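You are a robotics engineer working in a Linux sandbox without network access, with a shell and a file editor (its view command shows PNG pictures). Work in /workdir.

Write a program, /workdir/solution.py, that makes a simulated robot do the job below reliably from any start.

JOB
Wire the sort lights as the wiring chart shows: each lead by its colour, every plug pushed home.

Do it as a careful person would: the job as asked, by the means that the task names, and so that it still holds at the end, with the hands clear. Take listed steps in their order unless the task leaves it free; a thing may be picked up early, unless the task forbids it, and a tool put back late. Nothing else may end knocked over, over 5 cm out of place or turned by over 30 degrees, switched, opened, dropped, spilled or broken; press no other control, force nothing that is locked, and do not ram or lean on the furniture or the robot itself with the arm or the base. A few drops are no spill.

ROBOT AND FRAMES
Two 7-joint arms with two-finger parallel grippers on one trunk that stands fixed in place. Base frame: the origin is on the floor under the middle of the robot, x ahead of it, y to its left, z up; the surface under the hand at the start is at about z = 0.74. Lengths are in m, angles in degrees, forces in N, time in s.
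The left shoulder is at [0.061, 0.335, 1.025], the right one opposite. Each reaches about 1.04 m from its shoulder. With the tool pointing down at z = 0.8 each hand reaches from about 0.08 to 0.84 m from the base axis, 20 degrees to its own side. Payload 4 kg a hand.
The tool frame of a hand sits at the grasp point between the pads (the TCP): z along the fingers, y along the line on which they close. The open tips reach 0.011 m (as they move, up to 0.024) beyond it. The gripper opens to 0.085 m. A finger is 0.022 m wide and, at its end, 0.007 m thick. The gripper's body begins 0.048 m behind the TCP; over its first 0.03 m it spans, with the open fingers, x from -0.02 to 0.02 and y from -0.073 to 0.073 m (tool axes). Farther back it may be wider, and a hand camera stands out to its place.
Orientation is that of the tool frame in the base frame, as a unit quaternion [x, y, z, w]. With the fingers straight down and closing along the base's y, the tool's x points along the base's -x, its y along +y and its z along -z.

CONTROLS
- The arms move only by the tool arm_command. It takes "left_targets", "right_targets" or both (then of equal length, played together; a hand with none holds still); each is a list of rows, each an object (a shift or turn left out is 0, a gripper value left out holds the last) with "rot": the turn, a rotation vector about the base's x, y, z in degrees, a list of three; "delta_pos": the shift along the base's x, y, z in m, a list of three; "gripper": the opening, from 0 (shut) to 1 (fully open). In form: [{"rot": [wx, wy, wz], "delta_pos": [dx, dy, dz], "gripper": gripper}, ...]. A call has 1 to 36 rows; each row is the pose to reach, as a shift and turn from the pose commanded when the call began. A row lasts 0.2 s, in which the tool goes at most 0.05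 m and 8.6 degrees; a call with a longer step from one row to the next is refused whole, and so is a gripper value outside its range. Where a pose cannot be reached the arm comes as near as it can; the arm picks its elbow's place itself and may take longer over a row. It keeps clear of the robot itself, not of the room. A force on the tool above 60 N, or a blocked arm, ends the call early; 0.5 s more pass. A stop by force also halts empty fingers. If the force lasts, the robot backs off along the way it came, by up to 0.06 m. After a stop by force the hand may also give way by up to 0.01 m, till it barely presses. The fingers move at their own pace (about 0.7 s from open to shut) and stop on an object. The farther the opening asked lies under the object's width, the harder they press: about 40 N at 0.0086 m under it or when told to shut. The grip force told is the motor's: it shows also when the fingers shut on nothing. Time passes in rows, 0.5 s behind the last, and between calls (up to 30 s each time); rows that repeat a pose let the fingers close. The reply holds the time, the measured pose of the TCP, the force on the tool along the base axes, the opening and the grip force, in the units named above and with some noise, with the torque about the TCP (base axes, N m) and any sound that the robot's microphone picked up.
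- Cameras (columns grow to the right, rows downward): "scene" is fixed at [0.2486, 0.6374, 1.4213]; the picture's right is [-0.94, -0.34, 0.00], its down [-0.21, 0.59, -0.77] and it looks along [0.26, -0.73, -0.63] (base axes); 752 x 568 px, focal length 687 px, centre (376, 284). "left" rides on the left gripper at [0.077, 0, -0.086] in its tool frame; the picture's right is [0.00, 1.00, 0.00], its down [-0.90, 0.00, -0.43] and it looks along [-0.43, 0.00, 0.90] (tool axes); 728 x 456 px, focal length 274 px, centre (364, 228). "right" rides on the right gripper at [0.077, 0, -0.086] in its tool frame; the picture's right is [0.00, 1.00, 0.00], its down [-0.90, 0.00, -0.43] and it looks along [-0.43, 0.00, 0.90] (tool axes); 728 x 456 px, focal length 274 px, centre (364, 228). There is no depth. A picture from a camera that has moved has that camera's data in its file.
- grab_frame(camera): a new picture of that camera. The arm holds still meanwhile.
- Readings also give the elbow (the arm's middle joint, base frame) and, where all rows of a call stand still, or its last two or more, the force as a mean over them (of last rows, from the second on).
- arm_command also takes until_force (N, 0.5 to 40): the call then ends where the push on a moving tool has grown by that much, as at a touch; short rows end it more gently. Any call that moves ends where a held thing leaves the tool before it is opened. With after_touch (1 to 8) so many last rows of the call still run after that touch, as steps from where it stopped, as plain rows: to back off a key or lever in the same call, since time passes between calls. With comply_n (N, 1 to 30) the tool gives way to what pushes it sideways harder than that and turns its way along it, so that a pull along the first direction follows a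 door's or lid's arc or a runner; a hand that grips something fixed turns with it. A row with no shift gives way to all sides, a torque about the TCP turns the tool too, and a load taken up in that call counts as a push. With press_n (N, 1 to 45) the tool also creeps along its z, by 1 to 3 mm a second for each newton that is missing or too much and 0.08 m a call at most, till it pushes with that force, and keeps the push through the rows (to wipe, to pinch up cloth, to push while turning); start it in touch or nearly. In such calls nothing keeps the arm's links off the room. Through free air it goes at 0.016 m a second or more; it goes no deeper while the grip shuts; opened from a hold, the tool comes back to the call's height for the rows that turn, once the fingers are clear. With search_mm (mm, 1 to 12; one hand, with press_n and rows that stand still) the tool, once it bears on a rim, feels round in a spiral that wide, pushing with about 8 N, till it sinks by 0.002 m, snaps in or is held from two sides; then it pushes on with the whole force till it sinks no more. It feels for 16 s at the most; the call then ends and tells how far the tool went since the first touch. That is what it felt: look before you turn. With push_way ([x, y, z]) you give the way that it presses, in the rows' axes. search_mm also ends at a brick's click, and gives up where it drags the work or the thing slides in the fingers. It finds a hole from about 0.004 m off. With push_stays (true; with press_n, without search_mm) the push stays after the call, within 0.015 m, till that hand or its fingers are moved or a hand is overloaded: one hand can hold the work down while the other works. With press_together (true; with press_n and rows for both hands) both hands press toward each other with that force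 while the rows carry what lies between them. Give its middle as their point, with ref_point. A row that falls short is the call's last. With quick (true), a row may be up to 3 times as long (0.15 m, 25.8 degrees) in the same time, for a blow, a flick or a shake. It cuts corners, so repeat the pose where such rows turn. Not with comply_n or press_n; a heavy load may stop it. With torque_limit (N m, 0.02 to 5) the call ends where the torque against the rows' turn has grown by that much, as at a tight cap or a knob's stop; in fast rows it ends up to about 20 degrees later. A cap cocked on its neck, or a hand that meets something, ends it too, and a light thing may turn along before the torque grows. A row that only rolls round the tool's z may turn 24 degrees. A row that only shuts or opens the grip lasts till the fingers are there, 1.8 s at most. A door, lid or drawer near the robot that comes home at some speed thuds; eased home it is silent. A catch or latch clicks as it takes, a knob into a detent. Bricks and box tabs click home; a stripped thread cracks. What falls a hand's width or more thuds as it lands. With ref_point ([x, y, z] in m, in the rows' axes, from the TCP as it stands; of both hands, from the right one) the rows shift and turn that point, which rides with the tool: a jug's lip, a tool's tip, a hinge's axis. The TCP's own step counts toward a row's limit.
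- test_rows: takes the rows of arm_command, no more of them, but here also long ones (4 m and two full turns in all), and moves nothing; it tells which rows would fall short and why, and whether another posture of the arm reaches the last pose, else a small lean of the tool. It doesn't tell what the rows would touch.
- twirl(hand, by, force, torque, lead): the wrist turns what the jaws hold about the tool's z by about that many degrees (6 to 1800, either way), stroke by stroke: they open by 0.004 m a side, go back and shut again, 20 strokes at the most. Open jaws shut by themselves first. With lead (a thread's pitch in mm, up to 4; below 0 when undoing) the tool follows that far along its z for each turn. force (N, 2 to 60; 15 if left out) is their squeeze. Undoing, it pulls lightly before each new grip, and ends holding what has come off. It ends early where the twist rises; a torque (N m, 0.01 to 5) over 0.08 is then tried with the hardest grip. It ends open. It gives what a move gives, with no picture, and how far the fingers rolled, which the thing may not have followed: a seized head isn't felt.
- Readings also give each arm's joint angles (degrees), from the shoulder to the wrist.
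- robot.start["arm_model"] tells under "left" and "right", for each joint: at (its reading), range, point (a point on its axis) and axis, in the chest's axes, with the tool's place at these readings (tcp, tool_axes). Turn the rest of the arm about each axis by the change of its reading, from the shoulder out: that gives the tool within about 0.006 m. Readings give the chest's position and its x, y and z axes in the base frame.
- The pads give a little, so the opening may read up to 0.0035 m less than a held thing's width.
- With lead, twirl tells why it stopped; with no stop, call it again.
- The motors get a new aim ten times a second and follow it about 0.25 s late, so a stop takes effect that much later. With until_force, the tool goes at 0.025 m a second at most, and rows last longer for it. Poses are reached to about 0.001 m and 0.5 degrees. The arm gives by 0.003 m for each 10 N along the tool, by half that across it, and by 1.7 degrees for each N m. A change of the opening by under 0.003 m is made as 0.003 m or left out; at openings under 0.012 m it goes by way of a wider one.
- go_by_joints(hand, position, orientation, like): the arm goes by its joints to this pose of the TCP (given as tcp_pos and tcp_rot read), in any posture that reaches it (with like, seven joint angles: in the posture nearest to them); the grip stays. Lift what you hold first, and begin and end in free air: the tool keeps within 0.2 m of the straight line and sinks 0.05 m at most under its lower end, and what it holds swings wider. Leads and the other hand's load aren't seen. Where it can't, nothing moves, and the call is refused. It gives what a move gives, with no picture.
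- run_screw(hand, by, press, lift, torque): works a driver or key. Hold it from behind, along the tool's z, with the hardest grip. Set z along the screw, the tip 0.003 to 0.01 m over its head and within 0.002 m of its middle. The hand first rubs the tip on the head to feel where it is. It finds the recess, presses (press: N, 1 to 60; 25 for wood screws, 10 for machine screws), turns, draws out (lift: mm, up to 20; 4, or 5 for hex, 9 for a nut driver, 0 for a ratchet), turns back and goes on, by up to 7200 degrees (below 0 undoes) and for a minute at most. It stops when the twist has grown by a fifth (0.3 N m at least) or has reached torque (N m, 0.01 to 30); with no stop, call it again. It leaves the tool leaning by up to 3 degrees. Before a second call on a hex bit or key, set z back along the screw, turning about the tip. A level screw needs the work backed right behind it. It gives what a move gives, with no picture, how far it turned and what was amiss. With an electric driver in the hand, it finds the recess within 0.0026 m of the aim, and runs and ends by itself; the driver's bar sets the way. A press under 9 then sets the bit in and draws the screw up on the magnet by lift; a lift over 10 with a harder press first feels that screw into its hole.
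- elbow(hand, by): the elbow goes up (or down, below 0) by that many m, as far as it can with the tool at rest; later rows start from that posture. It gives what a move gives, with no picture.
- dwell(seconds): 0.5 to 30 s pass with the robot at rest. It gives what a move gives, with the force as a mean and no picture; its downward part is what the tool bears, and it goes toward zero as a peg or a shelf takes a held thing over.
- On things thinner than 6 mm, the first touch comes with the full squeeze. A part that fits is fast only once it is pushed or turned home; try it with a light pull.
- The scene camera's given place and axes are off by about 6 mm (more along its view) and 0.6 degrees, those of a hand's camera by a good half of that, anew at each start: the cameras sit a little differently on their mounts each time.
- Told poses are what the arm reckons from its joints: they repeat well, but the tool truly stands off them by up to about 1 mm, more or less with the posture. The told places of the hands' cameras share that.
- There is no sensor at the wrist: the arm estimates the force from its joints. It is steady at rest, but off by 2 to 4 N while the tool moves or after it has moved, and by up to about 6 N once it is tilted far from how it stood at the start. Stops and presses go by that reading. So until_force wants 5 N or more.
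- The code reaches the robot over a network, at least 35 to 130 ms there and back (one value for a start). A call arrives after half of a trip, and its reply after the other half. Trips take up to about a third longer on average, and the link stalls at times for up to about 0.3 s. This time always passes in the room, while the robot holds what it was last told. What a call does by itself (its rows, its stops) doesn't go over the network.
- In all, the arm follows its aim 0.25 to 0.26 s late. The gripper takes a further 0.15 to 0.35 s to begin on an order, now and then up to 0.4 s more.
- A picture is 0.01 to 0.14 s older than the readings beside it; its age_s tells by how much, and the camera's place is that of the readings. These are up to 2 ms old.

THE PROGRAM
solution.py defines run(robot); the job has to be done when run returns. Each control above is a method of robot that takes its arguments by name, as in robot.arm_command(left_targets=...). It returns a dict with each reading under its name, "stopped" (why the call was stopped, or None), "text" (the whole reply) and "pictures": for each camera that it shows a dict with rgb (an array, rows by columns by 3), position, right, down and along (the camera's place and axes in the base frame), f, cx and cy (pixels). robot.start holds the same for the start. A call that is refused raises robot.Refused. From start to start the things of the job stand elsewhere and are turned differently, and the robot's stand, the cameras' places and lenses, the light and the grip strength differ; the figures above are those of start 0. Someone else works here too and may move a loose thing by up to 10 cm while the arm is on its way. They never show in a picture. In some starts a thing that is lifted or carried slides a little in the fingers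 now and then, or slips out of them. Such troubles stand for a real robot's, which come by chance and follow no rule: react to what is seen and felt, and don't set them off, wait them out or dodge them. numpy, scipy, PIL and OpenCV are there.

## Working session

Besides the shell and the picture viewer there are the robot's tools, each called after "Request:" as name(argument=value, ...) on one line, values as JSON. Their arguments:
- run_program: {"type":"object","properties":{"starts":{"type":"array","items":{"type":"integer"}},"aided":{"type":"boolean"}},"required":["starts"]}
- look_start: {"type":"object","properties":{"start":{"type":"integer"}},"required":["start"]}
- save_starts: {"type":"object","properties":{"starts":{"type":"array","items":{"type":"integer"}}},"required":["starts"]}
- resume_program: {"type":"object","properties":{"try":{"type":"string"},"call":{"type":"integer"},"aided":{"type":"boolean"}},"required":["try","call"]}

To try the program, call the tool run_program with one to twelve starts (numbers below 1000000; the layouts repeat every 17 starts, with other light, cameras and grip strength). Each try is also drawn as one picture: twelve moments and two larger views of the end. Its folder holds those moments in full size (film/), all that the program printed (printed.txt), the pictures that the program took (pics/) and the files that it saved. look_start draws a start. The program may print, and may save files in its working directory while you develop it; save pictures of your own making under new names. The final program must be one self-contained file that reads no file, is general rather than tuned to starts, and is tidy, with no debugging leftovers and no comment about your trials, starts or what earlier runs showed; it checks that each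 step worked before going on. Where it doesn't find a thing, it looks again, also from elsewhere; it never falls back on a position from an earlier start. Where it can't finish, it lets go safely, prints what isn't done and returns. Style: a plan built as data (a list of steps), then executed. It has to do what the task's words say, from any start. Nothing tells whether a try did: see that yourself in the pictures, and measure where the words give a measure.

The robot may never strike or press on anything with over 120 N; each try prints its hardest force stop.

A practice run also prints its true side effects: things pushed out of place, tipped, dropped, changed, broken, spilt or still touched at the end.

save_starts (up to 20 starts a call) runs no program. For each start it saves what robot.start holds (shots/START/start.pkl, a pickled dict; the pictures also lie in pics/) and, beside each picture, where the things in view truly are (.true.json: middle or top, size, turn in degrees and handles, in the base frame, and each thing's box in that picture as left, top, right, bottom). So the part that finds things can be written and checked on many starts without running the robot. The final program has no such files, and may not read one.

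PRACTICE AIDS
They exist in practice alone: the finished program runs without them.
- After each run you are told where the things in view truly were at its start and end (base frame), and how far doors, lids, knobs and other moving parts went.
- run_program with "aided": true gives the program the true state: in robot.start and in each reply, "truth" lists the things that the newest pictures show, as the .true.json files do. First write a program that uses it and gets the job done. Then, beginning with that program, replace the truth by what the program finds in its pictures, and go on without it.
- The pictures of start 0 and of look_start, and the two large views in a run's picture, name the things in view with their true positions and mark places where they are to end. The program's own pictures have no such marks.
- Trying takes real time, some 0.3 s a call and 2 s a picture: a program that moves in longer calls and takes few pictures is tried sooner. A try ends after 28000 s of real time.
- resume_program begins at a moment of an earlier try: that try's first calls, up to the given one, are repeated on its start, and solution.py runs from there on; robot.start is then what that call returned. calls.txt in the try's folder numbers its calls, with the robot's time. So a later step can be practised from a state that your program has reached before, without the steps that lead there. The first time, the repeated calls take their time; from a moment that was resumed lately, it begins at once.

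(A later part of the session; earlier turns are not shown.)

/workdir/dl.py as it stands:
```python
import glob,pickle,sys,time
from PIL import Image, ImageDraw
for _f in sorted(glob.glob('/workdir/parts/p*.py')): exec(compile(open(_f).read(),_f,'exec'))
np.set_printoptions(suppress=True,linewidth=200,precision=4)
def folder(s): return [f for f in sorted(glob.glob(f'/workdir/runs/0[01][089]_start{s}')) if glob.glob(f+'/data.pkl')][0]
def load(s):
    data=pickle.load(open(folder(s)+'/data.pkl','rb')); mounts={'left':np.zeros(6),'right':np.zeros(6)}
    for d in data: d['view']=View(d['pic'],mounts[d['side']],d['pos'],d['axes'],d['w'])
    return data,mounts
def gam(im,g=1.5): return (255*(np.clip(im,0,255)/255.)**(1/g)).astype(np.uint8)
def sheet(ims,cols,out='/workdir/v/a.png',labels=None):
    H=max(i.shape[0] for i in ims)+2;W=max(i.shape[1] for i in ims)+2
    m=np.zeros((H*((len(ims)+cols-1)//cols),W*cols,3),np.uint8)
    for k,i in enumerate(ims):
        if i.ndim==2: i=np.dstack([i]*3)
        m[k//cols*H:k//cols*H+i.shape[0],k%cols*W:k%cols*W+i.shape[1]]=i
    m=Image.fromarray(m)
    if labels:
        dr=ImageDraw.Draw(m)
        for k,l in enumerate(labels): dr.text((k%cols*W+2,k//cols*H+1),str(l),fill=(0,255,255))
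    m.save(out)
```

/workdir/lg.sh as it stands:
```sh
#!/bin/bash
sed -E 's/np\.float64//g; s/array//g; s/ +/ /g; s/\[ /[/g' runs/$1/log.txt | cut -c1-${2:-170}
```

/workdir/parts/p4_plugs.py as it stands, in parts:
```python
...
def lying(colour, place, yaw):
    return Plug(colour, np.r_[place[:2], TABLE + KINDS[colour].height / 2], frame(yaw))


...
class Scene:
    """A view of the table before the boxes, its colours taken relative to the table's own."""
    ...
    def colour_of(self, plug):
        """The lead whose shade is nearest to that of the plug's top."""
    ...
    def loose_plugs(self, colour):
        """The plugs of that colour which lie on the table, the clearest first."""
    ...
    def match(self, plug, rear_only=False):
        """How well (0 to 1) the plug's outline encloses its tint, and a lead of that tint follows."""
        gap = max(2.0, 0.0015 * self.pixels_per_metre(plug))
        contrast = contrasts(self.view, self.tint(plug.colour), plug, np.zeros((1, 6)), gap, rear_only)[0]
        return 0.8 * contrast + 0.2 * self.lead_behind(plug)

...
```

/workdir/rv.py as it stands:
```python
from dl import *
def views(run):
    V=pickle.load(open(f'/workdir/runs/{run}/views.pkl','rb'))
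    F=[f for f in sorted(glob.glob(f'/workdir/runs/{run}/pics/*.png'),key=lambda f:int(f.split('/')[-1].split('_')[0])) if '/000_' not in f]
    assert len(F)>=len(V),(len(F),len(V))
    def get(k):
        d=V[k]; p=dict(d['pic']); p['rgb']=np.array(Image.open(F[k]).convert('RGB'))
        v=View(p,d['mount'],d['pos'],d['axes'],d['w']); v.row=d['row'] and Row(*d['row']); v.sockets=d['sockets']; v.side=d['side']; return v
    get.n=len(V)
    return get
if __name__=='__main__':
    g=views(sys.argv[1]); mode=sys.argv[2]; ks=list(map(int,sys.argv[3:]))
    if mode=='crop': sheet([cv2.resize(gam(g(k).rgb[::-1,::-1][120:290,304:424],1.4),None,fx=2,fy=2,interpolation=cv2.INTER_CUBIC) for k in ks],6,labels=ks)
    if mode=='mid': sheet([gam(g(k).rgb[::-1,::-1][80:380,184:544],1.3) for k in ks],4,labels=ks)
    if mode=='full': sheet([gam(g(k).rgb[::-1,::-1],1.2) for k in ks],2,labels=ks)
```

Request:
run_program(starts=[52,54,55,62,63,66])

```text
start 52: the program ran to its end; ended at 1123 s after 718 calls; force stops 0; side effects: none; picture: runs/017_start52/film.png
truly, at the start (base frame, m): red lead middle [0.439, 0.164, 0.744]; red plug middle [0.485, 0.282, 0.746], turned -56.0 degrees; red plug middle [0.566, 0.159, 0.747], turned -59.0 degrees; grey lead middle [0.501, 0.059, 0.743]; grey plug middle [0.612, 0.092, 0.745], turned -104.0 degrees; grey plug middle [0.586, -0.016, 0.745], turned -100.0 degrees; yellow lead middle [0.483, -0.072, 0.743]; yellow plug middle [0.592, -0.087, 0.747], turned -122.0 degrees; yellow plug middle [0.544, -0.163, 0.747], turned -122.0 degrees; white lead middle [0.349, -0.267, 0.735]; white plug middle [0.456, -0.234, 0.747], turned -99.0 degrees; white plug middle [0.44, -0.333, 0.747], turned -99.0 degrees
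truly, at the end (base frame, m): red lead middle [0.544, 0.168, 0.762]; red plug middle [0.634, 0.289, 0.78], turned -88.0 degrees; red plug middle [0.634, 0.056, 0.78], turned -92.0 degrees; grey lead middle [0.542, 0.08, 0.759]; grey plug middle [0.634, 0.165, 0.78], turned -90.0 degrees; grey plug middle [0.634, -0.005, 0.78], turned -90.0 degrees; yellow lead middle [0.539, -0.112, 0.761]; yellow plug middle [0.636, -0.065, 0.78], turned -90.0 degrees; yellow plug middle [0.636, -0.16, 0.78], turned -90.0 degrees; white lead middle [0.537, -0.282, 0.766]; white plug middle [0.636, -0.22, 0.78], turned -90.0 degrees; white plug middle [0.636, -0.345, 0.78], turned -90.0 degrees
plug_in READER DATA: the grey plug did not snap into READER DATA.
Letting go where it is: the left hand was stopped in row 10 (left hand): the held thing left the tool; the commanded pose is now the measured one.
plug_in LAMP B IN: the white plug no longer lies where it was seen.
plug_in LAMP B IN: the white plug no longer lies where it was seen.
plug_in LAMP B IN: the white plug no longer lies where it was seen.
plug_in LAMP B IN: the white plug no longer lies where it was seen.
plug_in LAMP B IN: the white plug no longer lies where it was seen.
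plug_in LAMP B IN: the white plug no longer lies where it was seen.
plug_in LAMP B IN: the white plug no longer lies where it was seen.
plug_in LAMP B IN: the white plug no longer lies where it was seen.
plug_in LAMP B IN: the white plug no longer lies where it was seen.
plug_in LAMP B IN: the white plug did not snap into LAMP B IN.
All eight plugs are home.

start 54: the program ran to its end; ended at 596 s after 421 calls; force stops 0; side effects: none; picture: runs/017_start54/film.png
truly, at the start (base frame, m): red lead middle [0.485, 0.374, 0.743]; red plug middle [0.601, 0.427, 0.746], turned -102.0 degrees; red plug middle [0.571, 0.28, 0.746], turned -101.0 degrees; grey lead middle [0.528, 0.112, 0.743]; grey plug middle [0.626, 0.172, 0.745], turned -88.0 degrees; grey plug middle [0.63, 0.062, 0.745], turned -88.0 degrees; yellow lead middle [0.569, -0.065, 0.743]; yellow plug middle [0.67, -0.021, 0.747], turned -91.0 degrees; yellow plug middle [0.669, -0.111, 0.747], turned -91.0 degrees; white lead middle [0.431, -0.16, 0.742]; white plug middle [0.542, -0.14, 0.747], turned -106.0 degrees; white plug middle [0.515, -0.236, 0.747], turned -106.0 degrees
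truly, at the end (base frame, m): red lead middle [0.595, 0.272, 0.764]; red plug middle [0.685, 0.39, 0.78], turned -89.0 degrees; red plug middle [0.685, 0.155, 0.78], turned -90.0 degrees; grey lead middle [0.592, 0.18, 0.76]; grey plug middle [0.685, 0.265, 0.78], turned -90.0 degrees; grey plug middle [0.684, 0.095, 0.78], turned -90.0 degrees; yellow lead middle [0.589, -0.013, 0.761]; yellow plug middle [0.686, 0.035, 0.78], turned -90.0 degrees; yellow plug middle [0.686, -0.06, 0.78], turned -90.0 degrees; white lead middle [0.589, -0.183, 0.761]; white plug middle [0.686, -0.12, 0.78], turned -90.0 degrees; white plug middle [0.686, -0.245, 0.78], turned -90.0 degrees; spray bottle trigger middle [0.2, 0.773, 0.975], turned to -0.0 degrees (shut 0.0, open 20.0)
truly, parts that move: spray bottle trigger turns from 0 (shut) to 20 (open) degrees: -0 at the start, -0 to -0 on the way, -0 at the end
plug_in LAMP B IN: the white plug no longer lies where it was seen.
All eight plugs are home.

start 55: the program ran to its end; ended at 595 s after 421 calls; force stops 0; side effects: none; picture: runs/017_start55/film.png
truly, at the start (base frame, m): red lead middle [0.437, 0.268, 0.743]; red plug middle [0.554, 0.317, 0.746], turned -103.0 degrees; red plug middle [0.52, 0.171, 0.746], turned -103.0 degrees; grey lead middle [0.482, -0.032, 0.743]; grey plug middle [0.535, 0.073, 0.745], turned -55.0 degrees; grey plug middle [0.593, -0.021, 0.746], turned -52.0 degrees; yellow lead middle [0.51, -0.078, 0.745]; yellow plug middle [0.622, -0.101, 0.747], turned -119.0 degrees; yellow plug middle [0.566, -0.167, 0.747], turned -122.0 degrees; white lead middle [0.435, -0.264, 0.743]; white plug middle [0.549, -0.269, 0.747], turned -119.0 degrees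; white plug middle [0.5, -0.357, 0.747], turned -119.0 degrees
truly, at the end (base frame, m): red lead middle [0.58, 0.179, 0.828]; red plug middle [0.635, 0.29, 0.78], turned -90.0 degrees; red plug middle [0.635, 0.055, 0.78], turned -90.0 degrees; grey lead middle [0.552, 0.055, 0.761]; grey plug middle [0.635, 0.165, 0.78], turned -90.0 degrees; grey plug middle [0.634, -0.006, 0.78], turned -89.0 degrees; yellow lead middle [0.546, -0.085, 0.766]; yellow plug middle [0.636, -0.065, 0.78], turned -90.0 degrees; yellow plug middle [0.636, -0.16, 0.78], turned -90.0 degrees; white lead middle [0.539, -0.283, 0.761]; white plug middle [0.636, -0.22, 0.78], turned -90.0 degrees; white plug middle [0.636, -0.345, 0.78], turned -90.0 degrees
plug_in LAMP B IN: the white plug no longer lies where it was seen.
All eight plugs are home.

start 62: the program ran to its end; ended at 1038 s after 567 calls; force stops 0; side effects: none; picture: runs/017_start62/film.png
truly, at the start (base frame, m): red lead middle [0.455, 0.189, 0.743]; red plug middle [0.505, 0.306, 0.746], turned -59.0 degrees; red plug middle [0.582, 0.177, 0.746], turned -59.0 degrees; grey lead middle [0.49, -0.043, 0.743]; grey plug middle [0.581, 0.026, 0.745], turned -82.0 degrees; grey plug middle [0.597, -0.083, 0.745], turned -82.0 degrees; yellow lead middle [0.408, -0.126, 0.743]; yellow plug middle [0.496, -0.058, 0.747], turned -76.0 degrees; yellow plug middle [0.517, -0.145, 0.747], turned -76.0 degrees; white lead middle [0.45, -0.369, 0.743]; white plug middle [0.51, -0.273, 0.747], turned -58.0 degrees; white plug middle [0.563, -0.358, 0.747], turned -58.0 degrees
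truly, at the end (base frame, m): red lead middle [0.547, 0.171, 0.758]; red plug middle [0.635, 0.29, 0.78], turned -90.0 degrees; red plug middle [0.634, 0.055, 0.779], turned -89.0 degrees; grey lead middle [0.542, 0.08, 0.76]; grey plug middle [0.634, 0.164, 0.779], turned -89.0 degrees; grey plug middle [0.634, -0.005, 0.78], turned -90.0 degrees; yellow lead middle [0.538, -0.117, 0.762]; yellow plug middle [0.636, -0.065, 0.78], turned -90.0 degrees; yellow plug middle [0.636, -0.16, 0.78], turned -90.0 degrees; white lead middle [0.539, -0.282, 0.761]; white plug middle [0.636, -0.22, 0.78], turned -90.0 degrees; white plug middle [0.636, -0.345, 0.78], turned -90.0 degrees
plug_in CONTROLLER SCAN: the grey plug has to be laid in a better place first.
plug_in CONTROLLER SCAN: the grey plug has to be laid in a better place first.
plug_in CONTROLLER LINE: the yellow plug has to be laid in a better place first.
All eight plugs are home.

start 63: the program ran to its end; ended at 674 s after 429 calls; force stops 0; side effects: none; picture: runs/017_start63/film.png
truly, at the start (base frame, m): red lead middle [0.407, 0.226, 0.743]; red plug middle [0.523, 0.28, 0.746], turned -101.0 degrees; red plug middle [0.495, 0.133, 0.746], turned -101.0 degrees; grey lead middle [0.453, 0.076, 0.743]; grey plug middle [0.567, 0.061, 0.745], turned -126.0 degrees; grey plug middle [0.501, -0.028, 0.746], turned -126.0 degrees; yellow lead middle [0.482, -0.048, 0.743]; yellow plug middle [0.591, -0.061, 0.747], turned -121.0 degrees; yellow plug middle [0.544, -0.138, 0.747], turned -121.0 degrees; white lead middle [0.451, -0.288, 0.743]; white plug middle [0.55, -0.234, 0.747], turned -88.0 degrees; white plug middle [0.554, -0.334, 0.747], turned -87.0 degrees
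truly, at the end (base frame, m): red lead middle [0.546, 0.172, 0.761]; red plug middle [0.635, 0.29, 0.78], turned -90.0 degrees; red plug middle [0.635, 0.055, 0.78], turned -90.0 degrees; grey lead middle [0.591, 0.064, 0.83]; grey plug middle [0.634, 0.165, 0.78], turned -90.0 degrees; grey plug middle [0.634, -0.005, 0.78], turned -89.0 degrees; yellow lead middle [0.539, -0.113, 0.761]; yellow plug middle [0.636, -0.065, 0.78], turned -90.0 degrees; yellow plug middle [0.636, -0.16, 0.78], turned -90.0 degrees; white lead middle [0.539, -0.283, 0.761]; white plug middle [0.636, -0.22, 0.78], turned -90.0 degrees; white plug middle [0.636, -0.345, 0.78], turned -90.0 degrees
plug_in CONTROLLER SCAN: the grey plug has to be laid in a better place first.
All eight plugs are home.

start 66: the program ran to its end; ended at 640 s after 411 calls; force stops 0; side effects: none; picture: runs/017_start66/film.png
truly, at the start (base frame, m): red lead middle [0.551, 0.1, 0.743]; red plug middle [0.657, 0.173, 0.746], turned -91.0 degrees; red plug middle [0.652, 0.024, 0.746], turned -92.0 degrees; grey lead middle [0.557, 0.04, 0.744]; grey plug middle [0.668, 0.063, 0.745], turned -107.0 degrees; grey plug middle [0.636, -0.042, 0.745], turned -108.0 degrees; yellow lead middle [0.537, -0.204, 0.743]; yellow plug middle [0.635, -0.155, 0.747], turned -88.0 degrees; yellow plug middle [0.639, -0.245, 0.747], turned -88.0 degrees; white lead middle [0.553, -0.378, 0.743]; white plug middle [0.626, -0.292, 0.747], turned -67.0 degrees; white plug middle [0.666, -0.384, 0.747], turned -67.0 degrees
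truly, at the end (base frame, m): red lead middle [0.597, 0.122, 0.76]; red plug middle [0.685, 0.24, 0.78], turned -89.0 degrees; red plug middle [0.685, 0.005, 0.78], turned -90.0 degrees; grey lead middle [0.592, 0.03, 0.761]; grey plug middle [0.684, 0.115, 0.78], turned -90.0 degrees; grey plug middle [0.684, -0.055, 0.78], turned -90.0 degrees; yellow lead middle [0.589, -0.163, 0.761]; yellow plug middle [0.686, -0.115, 0.78], turned -90.0 degrees; yellow plug middle [0.686, -0.21, 0.78], turned -90.0 degrees; white lead middle [0.589, -0.333, 0.761]; white plug middle [0.686, -0.27, 0.78], turned -90.0 degrees; white plug middle [0.686, -0.395, 0.78], turned -89.0 degrees
All eight plugs are home.
```

```bash
cd /workdir; cat > ev.sh <<'E'
#!/bin/bash
# ev.sh RUN from to : compact events
./lg.sh $1 220 | grep -v -E '   push| push | probe| rel ' | awk -v a=${2:-0} -v b=${3:-99999} '$1>=a && $1<=b' | sed -E 's/\(\(\[/[/g; s/\]\),/]/g; s/np\.(True|False)_/\1/g; s/CONTROLLER //; s/^ //' | cut -c1-${4:-150}
E
chmod +x ev.sh; ./ev.sh 017_start52 85 | head -120
```

```text
85.7 #16 look for white [[0.439, -0.333] -9, 0.86, 0.03), [0.455, -0.234] -9, 0.8, 0.03)]
85.7 order ['DC', 'POWER', 'DATA', 'SCAN', 'LINE', 'IN', 'OUT', 'BIN'] 3.024 left {('OWER', 'DATA'): 2.1}
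85.7 STEP plug_in SUPPLY DC
113.3 #17 look for red [[0.486, 0.283] 34, 0.78, 0.03), [0.568, 0.159] 31, 0.71, 0.03)]
121.0 #18 hover [0.4864 0.2829 0.7465] 33.9 match 0.927 room 0.03 (0.013, (0.027), True, 15, 34) [-14. 37. -41. 119. 64. 40. 72.]
128.4 #19 gripped red w 0.0129 37.6 F [1.1 1. 2.2] dz 0.0002 fit-plug [-0.5 -0.3 0. ] in hand [-2.4 -0.3 22.3] 0.9225
134.8 #20 hold [[1.0, 0.71, 0.71], [1.0, 0.84, 0.81]] w 0.0129
139.2 entered 0.0 0.0 [4. 0.1 0.6] F [-7.9 1.5 3.7]
144.6 pushed True [0.7 0.1 -0.3] F [-17.5 1.5 1.8]
150.8 #21 seat SUPPLY DC [1.2 0.3 0. ] 0.9165 0.811 0.9968
150.8 STEP plug_in POWER
158.1 #22 look for red [[0.575, 0.155] 5, 0.76, 0.03)]
164.7 #23 hover [0.5759 0.155 0.7465] 5.7 match 0.9571 room 0.03 (0.013, (0.027), True, 15, 6) [-2. 46. -40. 100. 58. 43. 105.]
171.9 #24 gripped red w 0.0129 37.8 F [1.3 -0.9 3. ] dz -0.0 fit-plug [-1. -0.2 0. ] in hand [-1.7 -0.2 21.9] 0.9412
178.1 #25 hold [[0.0, 0.73, 0.73], [0.0, 0.9, 0.9]] w 0.0129
181.8 entered 0.0 0.0 [5. 0.4 0.4] F [-5.6 2.9 2.7]
184.8 pushed True [0.9 0.3 0.1] F [-9.2 3.8 2.8]
190.6 #26 seat POWER [1.5 0.5 0. ] 0.9052 0.9331 0.9975
190.6 STEP plug_in READER DATA
198.6 #27 look for grey [[0.616, 0.092] -14, 0.74, 0.019), [0.589, -0.017] -10, 0.73, 0.03)]
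206.8 #28 hover [0.6133 0.0918 0.7455] -14.4 match 0.8127 room 0.03 (0.007, 0.018, True, 0, -14) [5. 58. -40. 68. 37. 66. 147.]
214.2 #29 gripped grey w 0.0077 37.4 F [0.6 -0.6 0.7] dz 0.0002 fit-plug [0. 0. 0.] in hand [-27.6 -0. 19.8] 0.1995
219.8 #30 hold [[-2.0, 0.66, 0.64], [-1.0, 0.87, 0.86]] w 0.0077
223.7 entered 0.0 0.0 [2.2 0.3 -3.2] F [-12.4 1.9 -1.4]
234.7 TEXT left ['stopped in row 1 (left hand): the arm was blocked; the commanded pose is now the measured one']
234.7 pushed False [-6.4 1.1 -5.2] F [-1.6 -0.3 0.3]
234.7 SETBACK the grey plug did not snap into READER DATA
235.4 lay down [0.4804 0.1058 0.741 ] 0.0022
241.1 TEXT left ['heard: thud', 'stopped in row 10 (left hand): the held thing left the tool; the commanded pose is now the measured one']
245.1 STEP plug_in READER DATA
249.3 #31 seat READER DATA [-3.2 0.2 0. ] 0.0447 0.0433 0.1311
256.7 #32 look for grey [[0.611, 0.137] 8, 0.76, 0.03), [0.59 , -0.015] -14, 0.73, 0.03)]
264.2 #33 hover [0.6088 0.1361 0.7455] 7.5 match 0.8262 room 0.03 (0.007, 0.018, True, 0, 7) [8. 52. -23. 73. 21. 59. 138.]
271.4 #34 gripped grey w 0.0077 37.1 F [1.1 0.6 0.6] dz -0.0001 fit-plug [0. 0. 0.] in hand [-27.4 -0. 19.4] 0.185
276.7 #35 hold [[1.0, 0.78, 0.77], [0.0, 0.96, 0.96]] w 0.0077
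283.8 entered 0.0 0.0 [3.3 -0.4 -2. ] F [-10.9 1.1 2.1]
289.1 pushed True [0.7 0. -0.6] F [-23.7 1.7 3.6]
295.1 #36 seat READER DATA [0.8 0.3 0. ] 0.7735 0.6513 0.9997
295.1 STEP plug_in SCAN
302.2 #37 look for grey [[0.591, -0.013] -22, 0.74, 0.03)]
310.2 #38 hover [0.5892 -0.0129 0.7455] -23.4 match 0.7829 room 0.03 (0.017, (0.031), True, 15, -23) [14. 53. -39. 82. 50. 47. 132.]
317.2 #39 gripped grey w 0.0168 37.9 F [0.2 1.1 2.2] dz 0.0004 fit-plug [0.5 0. 0. ] in hand [-3.2 -0. 23.7] 0.7011
322.6 #40 hold [[0.0, 0.49, 0.49], [-3.0, 0.67, 0.64]] w 0.0168
325.6 entered 0.0 0.0 [3.3 -0.2 0.1] F [-7.9 1.5 3.3]
330.1 pushed True [1.4 0.1 0.1] F [-15.9 6.1 5.9]
335.9 #41 seat SCAN [0.7 0.7 0. ] 0.7836 0.7303 0.9987
335.9 STEP plug_in LINE
344.1 #42 look for yellow [[0.592, -0.087] -31, 0.81, 0.03), [0.543, -0.163] -32, 0.77, 0.03)]
351.8 #43 hover [0.5912 -0.0871 0.747 ] -32.1 match 0.947 room 0.03 (0.017, (0.031), True, 15, -32) [33. 45. 2. 84. 17. 45. 106.]
359.1 #44 gripped yellow w 0.0168 38.2 F [-0.1 0.9 2.5] dz 0.0005 fit-plug [0.7 -0.3 0. ] in hand [-4. -0.3 22.3] 0.953
364.9 #45 hold [[1.0, 0.67, 0.67], [0.0, 0.94, 0.94]] w 0.0168
367.9 entered 0.0 0.0 [4.4 0.8 0. ] F [-4.5 1.5 3. ]
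374.6 pushed True [1.3 1.1 0.1] F [-18.1 -0.6 4.1]
380.6 #46 seat LINE [0.7 0.2 0. ] 0.8609 0.8547 1.0
380.6 STEP plug_in LAMP A IN
386.6 #47 look for yellow [[0.543, -0.163] -31, 0.78, 0.03)]
394.0 #48 hover [0.5429 -0.1634 0.747 ] -31.5 match 0.9281 room 0.03 (0.017, (0.031), True, 15, -31) [14. 40. -21. 102. 43. 41. 87.]
401.4 #49 gripped yellow w 0.0168 37.7 F [-0.2 0.7 1.5] dz 0.0002 fit-plug [0.3 -0.5 0. ] in hand [-3.4 -0.5 21.9] 0.9215
407.2 #50 hold [[1.0, 0.67, 0.67], [0.0, 0.92, 0.92]] w 0.0168
410.2 entered 0.0 0.0 [4. 1.1 -0.2] F [-7. 1.1 2.9]
416.9 pushed True [0.5 1.3 -0.2] F [-21.1 0.1 5.8]
422.9 #51 seat LAMP A IN [0.5 0.8 0. ] 0.8891 0.888 1.0
422.9 STEP plug_in LAMP A OUT
429.3 #52 look for white [[0.439, -0.333] -9, 0.87, 0.03), [0.455, -0.233] -9, 0.81, 0.03)]
443.2 #53 hover [0.4559 -0.2346 0.747 ] -9.0 match 0.8653 room 0.03 (0.017, (0.031), True, 15, -9) [-9. 33. -39. 126. 68. 30. 88.]
453.1 #54 gripped white w 0.0168 38.2 F [-0.9 0. 0.8] dz -0.0008 fit-plug [0.2 -0.5 0. ] in hand [-3.4 -0.5 20.9] 0.7688
460.0 #55 hold [[0.0, 0.57, 0.57], [0.0, 0.95, 0.95]] w 0.0168
464.5 entered 0.0 0.0 [5.5 0.9 0. ] F [-5.2 1.4 0.2]
469.8 pushed True [1.8 1. -0.2] F [-14.1 0.7 3.1]
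475.6 #56 seat LAMP A OUT [0.5 0.8 0. ] 0.8149 0.9144 0.9999
475.6 STEP plug_in LAMP B IN
481.8 #57 look for white [[0.452, -0.343] -72, 0.82, 0.03)]
513.7 SETBACK the white plug no longer lies where it was seen
518.4 STEP plug_in LAMP B IN
525.1 #59 look for white [[0.452, -0.343] -72, 0.85, 0.03)]
537.2 SETBACK the white plug no longer lies where it was seen
541.0 STEP plug_in LAMP B IN
547.1 #61 look for white [[0.452, -0.343] -73, 0.84, 0.03)]
559.7 SETBACK the white plug no longer lies where it was seen
563.7 STEP plug_in LAMP B IN
570.4 #63 look for white [[0.452, -0.343] -72, 0.84, 0.03)]
584.7 SETBACK the white plug no longer lies where it was seen
588.9 STEP plug_in LAMP B IN
595.0 #65 look for white [[0.452, -0.343] -72, 0.85, 0.03)]
612.9 SETBACK the white plug no longer lies where it was seen
616.9 STEP inspect SUPPLY DC
628.3 #67 seat SUPPLY DC [0.8 -0.5 0. ] 0.8924 0.7992 0.9944
628.3 STEP inspect READER DATA
635.3 #68 seat READER DATA [0.5 0.3 0. ] 0.757 0.6573 0.999
635.3 STEP inspect POWER
642.4 #69 seat POWER [1.2 1.7 0. ] 0.9172 0.8659 0.9932
642.4 STEP inspect SCAN
649.4 #70 seat SCAN [1.2 0.3 0. ] 0.7916 0.7492 0.9995
649.4 STEP inspect LINE
659.4 #71 seat LINE [0.7 0.7 0. ] 0.8672 0.8543 1.0
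659.4 STEP inspect LAMP A IN
666.4 #72 seat LAMP A IN [0.7 0.8 0. ] 0.8992 0.8956 1.0
666.4 STEP inspect LAMP A OUT
673.3 #73 seat LAMP A OUT [0.3 0.8 0. ] 0.7986 0.9026 0.9998
673.3 STEP find_plugs white
680.4 #74 look for white [[0.452, -0.343] -72, 0.82, 0.03)]
680.4 order ['BIN'] 0 left {}
680.4 STEP plug_in LAMP B IN
689.9 #75 look for white [[0.452, -0.343] -73, 0.8, 0.03)]
714.0 SETBACK the white plug no longer lies where it was seen
718.1 STEP plug_in LAMP B IN
724.1 #77 look for white [[0.452, -0.343] -72, 0.85, 0.03)]
734.1 SETBACK the white plug no longer lies where it was seen
738.0 STEP plug_in LAMP B IN
744.7 #79 look for white [[0.452, -0.343] -72, 0.84, 0.03)]
756.5 SETBACK the white plug no longer lies where it was seen
760.6 STEP plug_in LAMP B IN
766.8 #81 look for white [[0.452, -0.343] -73, 0.85, 0.03)]
782.5 SETBACK the white plug no longer lies where it was seen
787.1 STEP plug_in LAMP B IN
794.0 #83 look for white [[0.452, -0.343] -73, 0.85, 0.03)]
803.7 #84 hover [0.4513 -0.3438 0.747 ] -72.6 match 0.8819 room 0.03 (0.007, 0.018, True, 0, -73) [-30. 38. -41. 114. 37. 42. 74.]
813.6 #85 gripped white w 0.0077 37.4 F [0.2 0.4 0.9] dz -0.0005 fit-plug [0. 0. 0.] in hand [-27.5 0. 17.5] 0.3273
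818.7 ELBOW -0.1736
820.9 #86 hold [[5.0, 0.51, 0.49], [3.0, 0.76, 0.65]] w 0.0073
```

```bash
cd /workdir && ./lg.sh 017_start52 120 | awk '($1>=219 && $1<=236)||($1>=276&&$1<=290)||($1>820 && $1<960)' | grep -v 'look for' | head -75; python rv.py 017_start52 mid 29 30 35 58 60 84 85 86
```

```text
 219.8 #30 hold [[-2.0, 0.66, 0.64], [-1.0, 0.87, 0.86]] w 0.0077
 222.8 probe 0.0 0.0 [1.9 0. -2.4] [-10.7 2.4 -0.9]
 223.7 probe 0.0 0.0 [2.2 0.3 -3.2] [-12.4 1.9 -1.4]
 223.7 entered 0.0 0.0 [2.2 0.3 -3.2] F [-12.4 1.9 -1.4]
 224.4 push [-6.7 0.5 -4.1] [-0. 0.5 0.1] [-13.2 1.1 -0.9]
 225.3 push [-6.7 0.5 -4.9] [-0.1 -0.1 -0. ] [-15.5 1.7 -1.1]
 226.0 push [-6.5 0.6 -4.5] [0.3 0.6 -0.3] [-19.1 3.3 -1.4]
 226.8 push [-6.5 0.5 -4.6] [-0.3 0.7 -0. ] [-20.5 3.1 -2.8]
 227.5 push [-6.4 0.4 -5.1] [0.2 0.2 0.3] [-25.4 3.8 -4.3]
 228.3 push [-6.4 0.8 -5.1] [0.2 0.3 -0.1] [-27.7 4.5 -5.8]
 229.0 push [-6.3 0.6 -5.4] [0.3 0.1 0.1] [-29.9 5.3 -7.6]
 229.8 push [-6.2 1. -5.1] [-0.3 0.6 -0.3] [-32.8 5.5 -6.9]
 230.5 push [-6.2 0.9 -5.1] [0.2 0.5 -0.1] [-33.5 6.1 -9.2]
 231.2 push [-6.2 1. -5.2] [0.2 0.2 -0. ] [-33.7 5.4 -9.3]
 232.0 push [-6.2 1. -5.2] [-0. 0.2 0.1] [-34.8 4.3 -9.6]
 232.7 push [-6.2 1. -5. ] [0.2 0.3 0.1] [-36.4 3.2 -8.2]
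 233.5 push [-6.2 1. -5.1] [0.2 0.3 0.1] [-36.4 2.4 -7.6]
 234.7 TEXT left ['stopped in row 1 (left hand): the arm was blocked; the commanded pose is now the measured one']
 234.7 push [-6.4 1.1 -5.2] [-0. 0.3 -0.1] [-1.6 -0.3 0.3]
 234.7 pushed False [-6.4 1.1 -5.2] F [-1.6 -0.3 0.3]
 234.7 SETBACK the grey plug did not snap into READER DATA
 235.4 lay down [0.4804 0.1058 0.741 ] 0.0022
 276.7 #35 hold [[1.0, 0.78, 0.77], [0.0, 0.96, 0.96]] w 0.0077
 281.9 probe 0.0 0.0 [2.9 -0.4 -2. ] [-7.3 1. 1.6]
 282.9 probe 0.0 0.0 [3. -0.4 -1.9] [-9. 1.4 1.4]
 283.8 probe 0.0 0.0 [3.3 -0.4 -2. ] [-10.9 1.1 2.1]
 283.8 entered 0.0 0.0 [3.3 -0.4 -2. ] F [-10.9 1.1 2.1]
 284.6 push [-4.4 -0.4 -3.1] [0. 0.5 -0.1] [-13.1 1.6 2. ]
 285.4 push [-4.5 -0.6 -3.9] [-0.1 0.1 -0. ] [-15.3 1.3 0.5]
 286.1 push [-4. -0.6 -3.5] [0. 0.3 -0.1] [-15.2 1.1 -1.3]
 286.9 push [-3.6 -0.9 -3.1] [0. 0.3 0.1] [-19.5 1.7 -0.5]
 287.6 push [-3.1 -0.9 -2.7] [0.1 0.6 0.2] [-21.5 2. -1.6]
 288.4 push [0.7 -0.4 -0.4] [0.2 -0.1 -0.1] [-19.4 1.2 -1.1]
 289.1 push [0.7 0. -0.6] [-0.1 -0.3 -0.3] [-23.7 1.7 3.6]
 289.1 pushed True [0.7 0. -0.6] F [-23.7 1.7 3.6]
 820.9 #86 hold [[5.0, 0.51, 0.49], [3.0, 0.76, 0.65]] w 0.0073
 826.1 probe 0.0 0.0 [-1.1 0.1 -1.7] [-16. 0.4 1.4]
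 826.1 entered 0.0 0.0 [-1.1 0.1 -1.7] F [-16. 0.4 1.4]
 832.4 probe 0.0 0.002 [-1.1 -0.2 -0.5] [-15.4 -0.3 -0.6]
 832.4 entered 0.0 0.002 [-1.1 -0.2 -0.5] F [-15.4 -0.3 -0.6]
 838.2 probe 0.0 -0.002 [-0.5 0.6 -5.3] [-14.8 1.8 -0.9]
 838.2 entered 0.0 -0.002 [-0.5 0.6 -5.3] F [-14.8 1.8 -0.9]
 843.7 probe 0.002 0.0 [-0.6 1.6 -2.8] [-15. 0.1 -0.7]
 843.7 entered 0.002 0.0 [-0.6 1.6 -2.8] F [-15. 0.1 -0.7]
 849.2 probe -0.002 0.0 [0. -2.5 -3.6] [-12.9 0.9 -1.9]
 849.2 entered -0.002 0.0 [0. -2.5 -3.6] F [-12.9 0.9 -1.9]
 855.5 probe 0.002 0.002 [1. 1.5 0.4] [-11.2 -1.6 -0.5]
 856.4 probe 0.002 0.002 [1.3 0.9 -0.6] [-12.8 -1.6 0. ]
 856.4 entered 0.002 0.002 [1.3 0.9 -0.6] F [-12.8 -1.6 0. ]
 860.4 probe -0.002 0.002 [2. -1.7 0.3] [-11.8 0.4 0.4]
 861.4 probe -0.002 0.002 [2.2 -1.8 -0.2] [-13.6 -0.6 1.2]
 861.4 entered -0.002 0.002 [2.2 -1.8 -0.2] F [-13.6 -0.6 1.2]
 862.1 push [-10.8 -1.6 -0.9] [0.3 0.3 0.1] [-15.7 -0.1 -0.6]
 862.9 push [-10.4 -1.6 -1.6] [-0.3 0.3 0.1] [-18.8 0.9 -2.1]
 863.6 push [-10.2 -1.5 -2. ] [-0.1 0.5 -0. ] [-21.7 0.5 -3.2]
 864.4 push [-10.3 -1.8 -2.7] [0.3 0.2 0.2] [-24.8 1.6 -3.9]
 865.1 push [-10.2 -1.8 -2.8] [0. 0.3 0.2] [-27.8 1. -5.4]
 865.8 push [-10.2 -1.8 -2.2] [0.1 0.5 0.1] [-30. 1.4 -7.5]
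 866.6 push [-10.1 -1.9 -2.3] [-0.1 0.4 0.1] [-35.2 -0.4 -8.8]
 867.3 push [-9.8 -2. -2.1] [-0.1 0.2 -0. ] [-35.5 2.4 -9.6]
 868.1 push [-10. -1.9 -1.6] [-0.3 0.5 -0. ] [-35.9 2.1 -10. ]
 868.8 push [-10. -2.1 -1.2] [0.1 0.4 0.2] [-37. 2.9 -10.2]
 869.5 push [-9.9 -2.2 -1.3] [-0.3 -0.1 -0. ] [-36.4 2.7 -11.4]
 870.3 push [-9.8 -2.3 -1.1] [-0.4 0.3 -0. ] [-38. 3.1 -10.6]
 871.0 push [-8.5 -3.3 -1.3] [-0.2 0.5 0.1] [-37.7 2. -10.9]
 871.8 push [16.4 0.5 11.6] [1.1 -4. -0.7] [-15.2 -0.3 2.7]
 871.8 pushed False [16.4 0.5 11.6] F [-15.2 -0.3 2.7]
 871.8 SETBACK the white plug did not snap into LAMP B IN
 875.2 TEXT right ['heard: thud']
 877.2 STEP inspect SUPPLY DC
 888.1 #87 seat SUPPLY DC [0.5 -0.7 0. ] 0.9099 0.8121 0.9879
 888.1 STEP inspect READER DATA
 895.1 #88 seat READER DATA [0.3 0.5 0. ] 0.7836 0.6505 0.998
 895.1 STEP inspect CONTROLLER POWER
 902.3 #89 seat CONTROLLER POWER [1.3 1.7 0. ] 0.916 0.8579 0.9949
```

View /workdir/v/a.png

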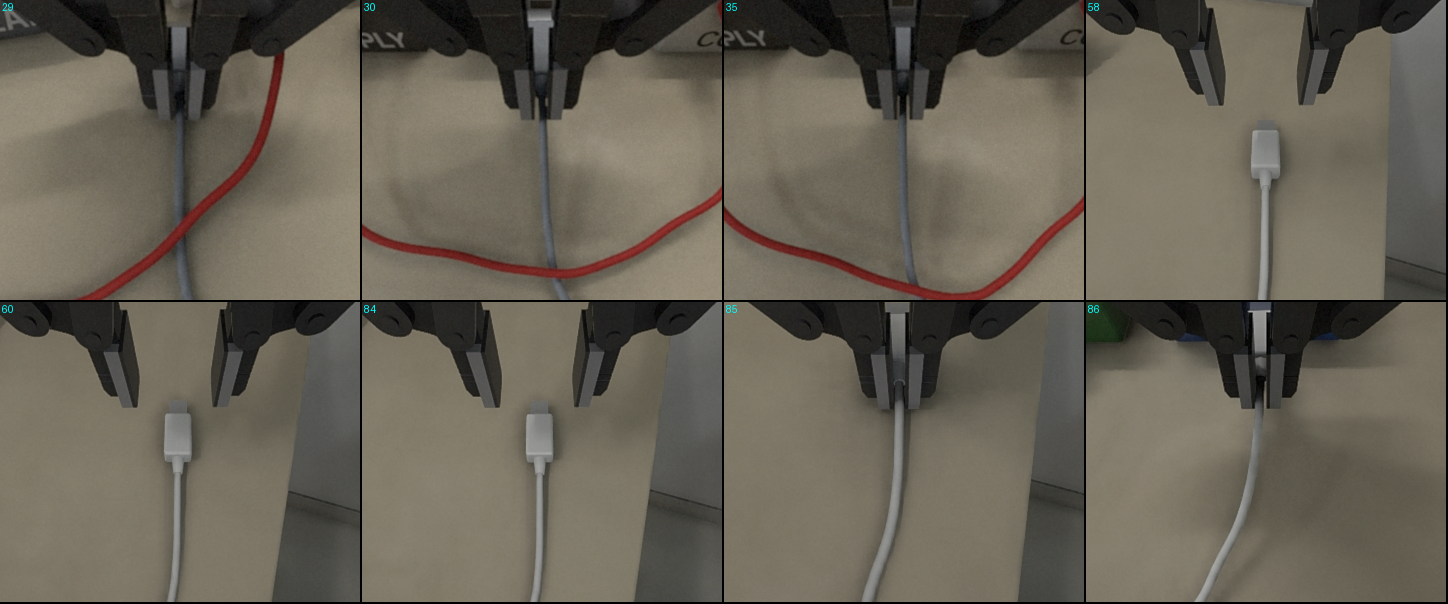

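```bash
cd /workdir && cat > t13.py <<'E'
from rv import *
for run,k in (('017_start52',58),('017_start52',60),('017_start52',84),('017_start52',53),('017_start52',57)):
    v=views(run)(k); sc=Scene(v,v.row); print(k,sc.table,[(p.centre.round(3),round(float(sc.match(p)),2)) for p in sc.loose_plugs('white')])
    p=lying('white',np.array([0.4513,-0.3438]),-72.6); print('   ',sc.match(p),sc.colour_of(p))
E
python t13.py; ./ev.sh 017_start54 | grep -B3 -A3 SETBACK;  ./ev.sh 017_start55 | grep -B3 -A3 SETBACK; ./ev.sh 017_start62 90 | grep -v -E 'STEP|seat|entered' | head -70
```

```text
58 [105.7397  98.042   81.168 ] []
    0.88140047 grey
60 [101.1133  93.9414  77.8906] []
    0.8855984 grey
84 [105.9102  98.4062  81.6709] [(array([ 0.451, -0.344,  0.747]), 0.88)]
    0.88226545 white
53 [101.125   93.707   77.2812] [(array([ 0.456, -0.235,  0.747]), 0.87), (array([ 0.439, -0.334,  0.747]), 0.86)]
    0.115185454 grey
57 [105.0146  97.6973  81.2266] [(array([ 0.452, -0.343,  0.747]), 0.82)]
    0.7135078 white
300.4 #36 seat LAMP A OUT [0.5 0.8 0. ] 0.7411 0.8667 0.9998
300.4 STEP plug_in LAMP B IN
307.0 #37 look for white [[0.523, -0.24 ] -62, 0.79, 0.03)]
331.5 SETBACK the white plug no longer lies where it was seen
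336.0 STEP plug_in LAMP B IN
343.4 #39 look for white [[0.523, -0.24 ] -61, 0.78, 0.03)]
357.7 #40 hover [0.5237 -0.2408 0.747 ] -62.4 match 0.9189 room 0.03 (0.007, 0.018, True, 0, -62) [-2. 40. -21. 99. 19. 45. 91.]
310.7 #36 seat LAMP A OUT [0.3 0.3 0. ] 0.793 0.8964 0.9999
310.7 STEP plug_in LAMP B IN
317.3 #37 look for white [[0.503, -0.356] -48, 0.88, 0.03)]
325.4 SETBACK the white plug no longer lies where it was seen
329.1 STEP plug_in LAMP B IN
334.8 #39 look for white [[0.503, -0.356] -47, 0.89, 0.03)]
342.2 #40 hover [0.5034 -0.3568 0.747 ] -48.0 match 0.9462 room 0.03 (0.007, 0.018, True, 0, -48) [-31. 43. -43. 104. 38. 48. 102.]
119.2 #17 look for yellow [[0.514, -0.146] 13, 0.77, 0.03), [0.493, -0.059] 13, 0.71, 0.026)]
128.1 #18 hover [0.5145 -0.1463 0.747 ] 14.1 match 0.8901 room 0.03 (0.017, (0.031), True, 15, 14) [-12. 47. -56. 112. 70. 44. 108.]
136.0 #19 gripped yellow w 0.0169 31.0 F [0.6 -0.7 0.2] dz 0.0001 fit-plug [0.3 0. 0. ] in hand [-3.3 0. 21.8] 0.8922
143.1 #20 hold [[0.0, 0.75, 0.75], [0.0, 0.95, 0.95]] w 0.0169
156.3 pushed True [0.2 0.6 0.1] F [-17.8 -2.7 6.2]
171.4 #22 look for yellow [[0.501, -0.056] 48, 0.75, 0.03)]
180.9 #23 hover [0.5012 -0.0558 0.747 ] 48.6 match 0.8804 room 0.03 (0.017, (0.031), True, 15, 49) [-11. 60. -71. 106. 74. 54. 139.]
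189.5 #24 gripped yellow w 0.0169 30.8 F [0.6 -1.2 -0.1] dz -0.0 fit-plug [-0.3 0.5 0. ] in hand [-2.6 0.5 21.5] 0.9001
196.5 #25 hold [[0.0, 0.66, 0.66], [0.0, 0.92, 0.92]] w 0.0172
207.1 pushed True [0.7 1.1 0. ] F [-15.9 -4. 3.6]
225.2 #27 look for red [[0.506, 0.306] 31, 0.76, 0.03), [0.582, 0.176] 30, 0.71, 0.03)]
232.5 #28 hover [0.5829 0.1773 0.7465] 30.6 match 0.9428 room 0.03 (0.013, (0.027), True, 15, 31) [10. 43. -22. 96. 42. 43. 93.]
240.4 #29 gripped red w 0.0127 31.1 F [-0.6 -0.7 0.8] dz -0.0 fit-plug [-1. -0.7 0. ] in hand [-1.9 -0.7 22. ] 0.9209
247.3 #30 hold [[0.0, 0.76, 0.76], [0.0, 0.89, 0.89]] w 0.0127
254.7 pushed True [-0.6 -0.4 0.4] F [-12.2 1.8 2.4]
268.7 #32 look for red [[0.508, 0.302] 56, 0.75, 0.03)]
277.2 #33 hover [0.509 0.303 0.7465] 56.1 match 0.904 room 0.03 (0.013, (0.027), True, 15, 56) [-14. 42. -42. 111. 59. 50. 59.]
285.0 #34 gripped red w 0.0127 30.8 F [0.4 -2.1 0.7] dz -0.0002 fit-plug [-0.7 0. 0. ] in hand [-3. -0. 22.1] 0.9096
292.0 #35 hold [[1.0, 0.75, 0.73], [1.0, 0.83, 0.83]] w 0.0127
300.3 pushed True [-0.4 0.1 -0. ] F [-19.3 1.4 2.9]
315.8 #37 look for grey [[0.599, -0.085] 4, 0.82, 0.003), [0.584, 0.025] 7, 0.76, 0.03)]
327.9 #38 hover [0.5827 0.0253 0.7455] 8.1 match 0.8344 room 0.03 (0.017, (0.031), True, 15, 8) [24. 48. -20. 84. 38. 45. 109.]
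335.9 #39 gripped grey w 0.0169 31.1 F [2. -1.6 0.2] dz 0.0003 fit-plug [0.8 -0.3 0. ] in hand [-3.6 -0.3 23.6] 0.7756
345.0 #40 hold [[-5.0, 0.51, 0.15], [1.0, 0.67, 0.66]] w 0.0169
361.5 pushed True [4.4 0. -2.1] F [-32.2 -1.4 0.8]
379.2 #42 look for grey [[0.601, -0.069] -43, 0.61, 0.006)]
419.0 #43 hover [0.5998 -0.0688 0.7455] -47.1 match 0.6217 room 0.0035 (0.017, (0.042), False, 25, -7) [35. 50. -17. 81. 48. 40. 104.]
426.4 #44 gripped grey w 0.0023 30.8 F [0. 0. 3.9] dz 0.0036 fit-plug [6. -2.7 0. ] in hand [-2.5 -2.7 33.7] 0.1096
426.4 SETBACK the grey plug has to be laid in a better place first
427.4 lay down [0.52 -0.0099 0.7402] 0.0
430.1 TEXT left ['heard: pop']
442.7 TEXT left ['heard: thud']
447.2 #45 look for grey [[0.608, -0.081] -50, 0.75, 0.03)]
462.1 #46 hover [0.6066 -0.0817 0.7455] -52.5 match 0.8349 room 0.03 (0.004, 0.018, False, 0, -51) [21. 80. -82. 40. 78. 93. 170.]
469.8 #47 gripped grey w 0.0029 30.8 F [1.2 -1.2 0.8] dz 0.0 fit-plug [0. 0. 0.] in hand [-44.9 -1.2 18.9] 0.2776
469.8 SETBACK the grey plug has to be laid in a better place first
470.8 lay down [0.54 -0.0216 0.7402] 0.0
493.2 #48 look for grey [[0.535, -0.034] -35, 0.76, 0.03)]
530.8 #49 hover [0.5363 -0.035 0.7455] -36.9 match 0.85 room 0.03 (0.017, (0.031), True, 15, -37) [16. 49. -39. 90. 48. 41. 140.]
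541.6 #50 gripped grey w 0.0169 30.7 F [-0.1 -1.4 -0.2] dz 0.0004 fit-plug [0. 0. 0.] in hand [-2.5 0. 23.5] 0.6529
548.0 #51 hold [[1.0, 0.41, 0.36], [0.0, 0.69, 0.69]] w 0.0169
557.5 pushed True [0.6 0.4 0.2] F [-20.4 4.7 5. ]
573.6 #53 look for white [[0.561, -0.359] 31, 0.84, 0.03), [0.508, -0.274] 32, 0.77, 0.03)]
621.8 #54 hover [0.5079 -0.2742 0.747 ] 31.5 match 0.8089 room 0.03 (0.017, (0.031), True, 15, 31) [43. 44. 63. 121. -74. 51. -82.]
631.1 #55 gripped white w 0.0172 30.6 F [1. -0.5 -0.5] dz -0.0006 fit-plug [1.3 0.2 0. ] in hand [-5. 0.2 21.5] 0.8176
637.8 #56 hold [[0.0, 0.68, 0.68], [0.0, 0.96, 0.96]] w 0.0172
646.8 pushed True [1.9 0.4 0. ] F [-13.9 -0.5 5.1]
659.6 #58 look for white [[0.569, -0.353] -23, 0.8, 0.03)]
696.0 #59 hover [0.5694 -0.3535 0.747 ] -23.1 match 0.9089 room 0.03 (0.017, (0.031), True, 15, -23) [44. 55. 72. 110. -70. 52. -143.]
710.9 #60 gripped white w 0.0169 31.2 F [1.3 0. 0.6] dz -0.0 fit-plug [0.3 -0.7 0. ] in hand [-3.4 -0.7 21.7] 0.7969
716.9 #61 hold [[1.0, 0.49, 0.47], [0.0, 0.93, 0.93]] w 0.0169
726.9 pushed True [0.7 -0.5 0. ] F [-14.6 -1.3 5.7]
836.5 #71 look for yellow [[0.53 , 0.052] 31, 0.85, 0.009)]
836.5 order ['LINE'] 0 left {}
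856.9 #72 look for yellow [[0.53 , 0.051] 31, 0.73, 0.017)]
868.5 #73 hover [0.5297 0.0523 0.747 ] 30.9 match 0.9057 room 0.0115 (0.004, 0.018, False, 0, 41) [18. 50. -39. 89. 50. 43. 134.]
875.7 #74 gripped yellow w 0.0029 31.4 F [2.3 -0.4 0.7] dz 0.0006 fit-plug [0. 0. 0.] in hand [-44.6 -4.9 17.8] 0.1306
875.7 SETBACK the yellow plug has to be laid in a better place first
876.7 lay down [0.4788 -0.0076 0.7401] 0.0121
894.1 #75 look for yellow [[0.471, -0.005] 22, 0.76, 0.03)]
905.3 #76 hover [0.4708 -0.0046 0.747 ] 22.5 match 0.8933 room 0.03 (0.017, (0.031), True, 15, 22) [7. 51. -56. 105. 70. 50. 104.]
916.0 #77 gripped yellow w 0.0169 31.3 F [1. -0.7 0.5] dz 0.0009 fit-plug [-0.2 0.3 0. ] in hand [-3.2 0.3 22.6] 0.8866
923.1 #78 hold [[0.0, 0.73, 0.73], [0.0, 0.94, 0.94]] w 0.0172
933.1 pushed True [0.8 0.9 -0.1] F [-15.5 0.5 3.2]
```

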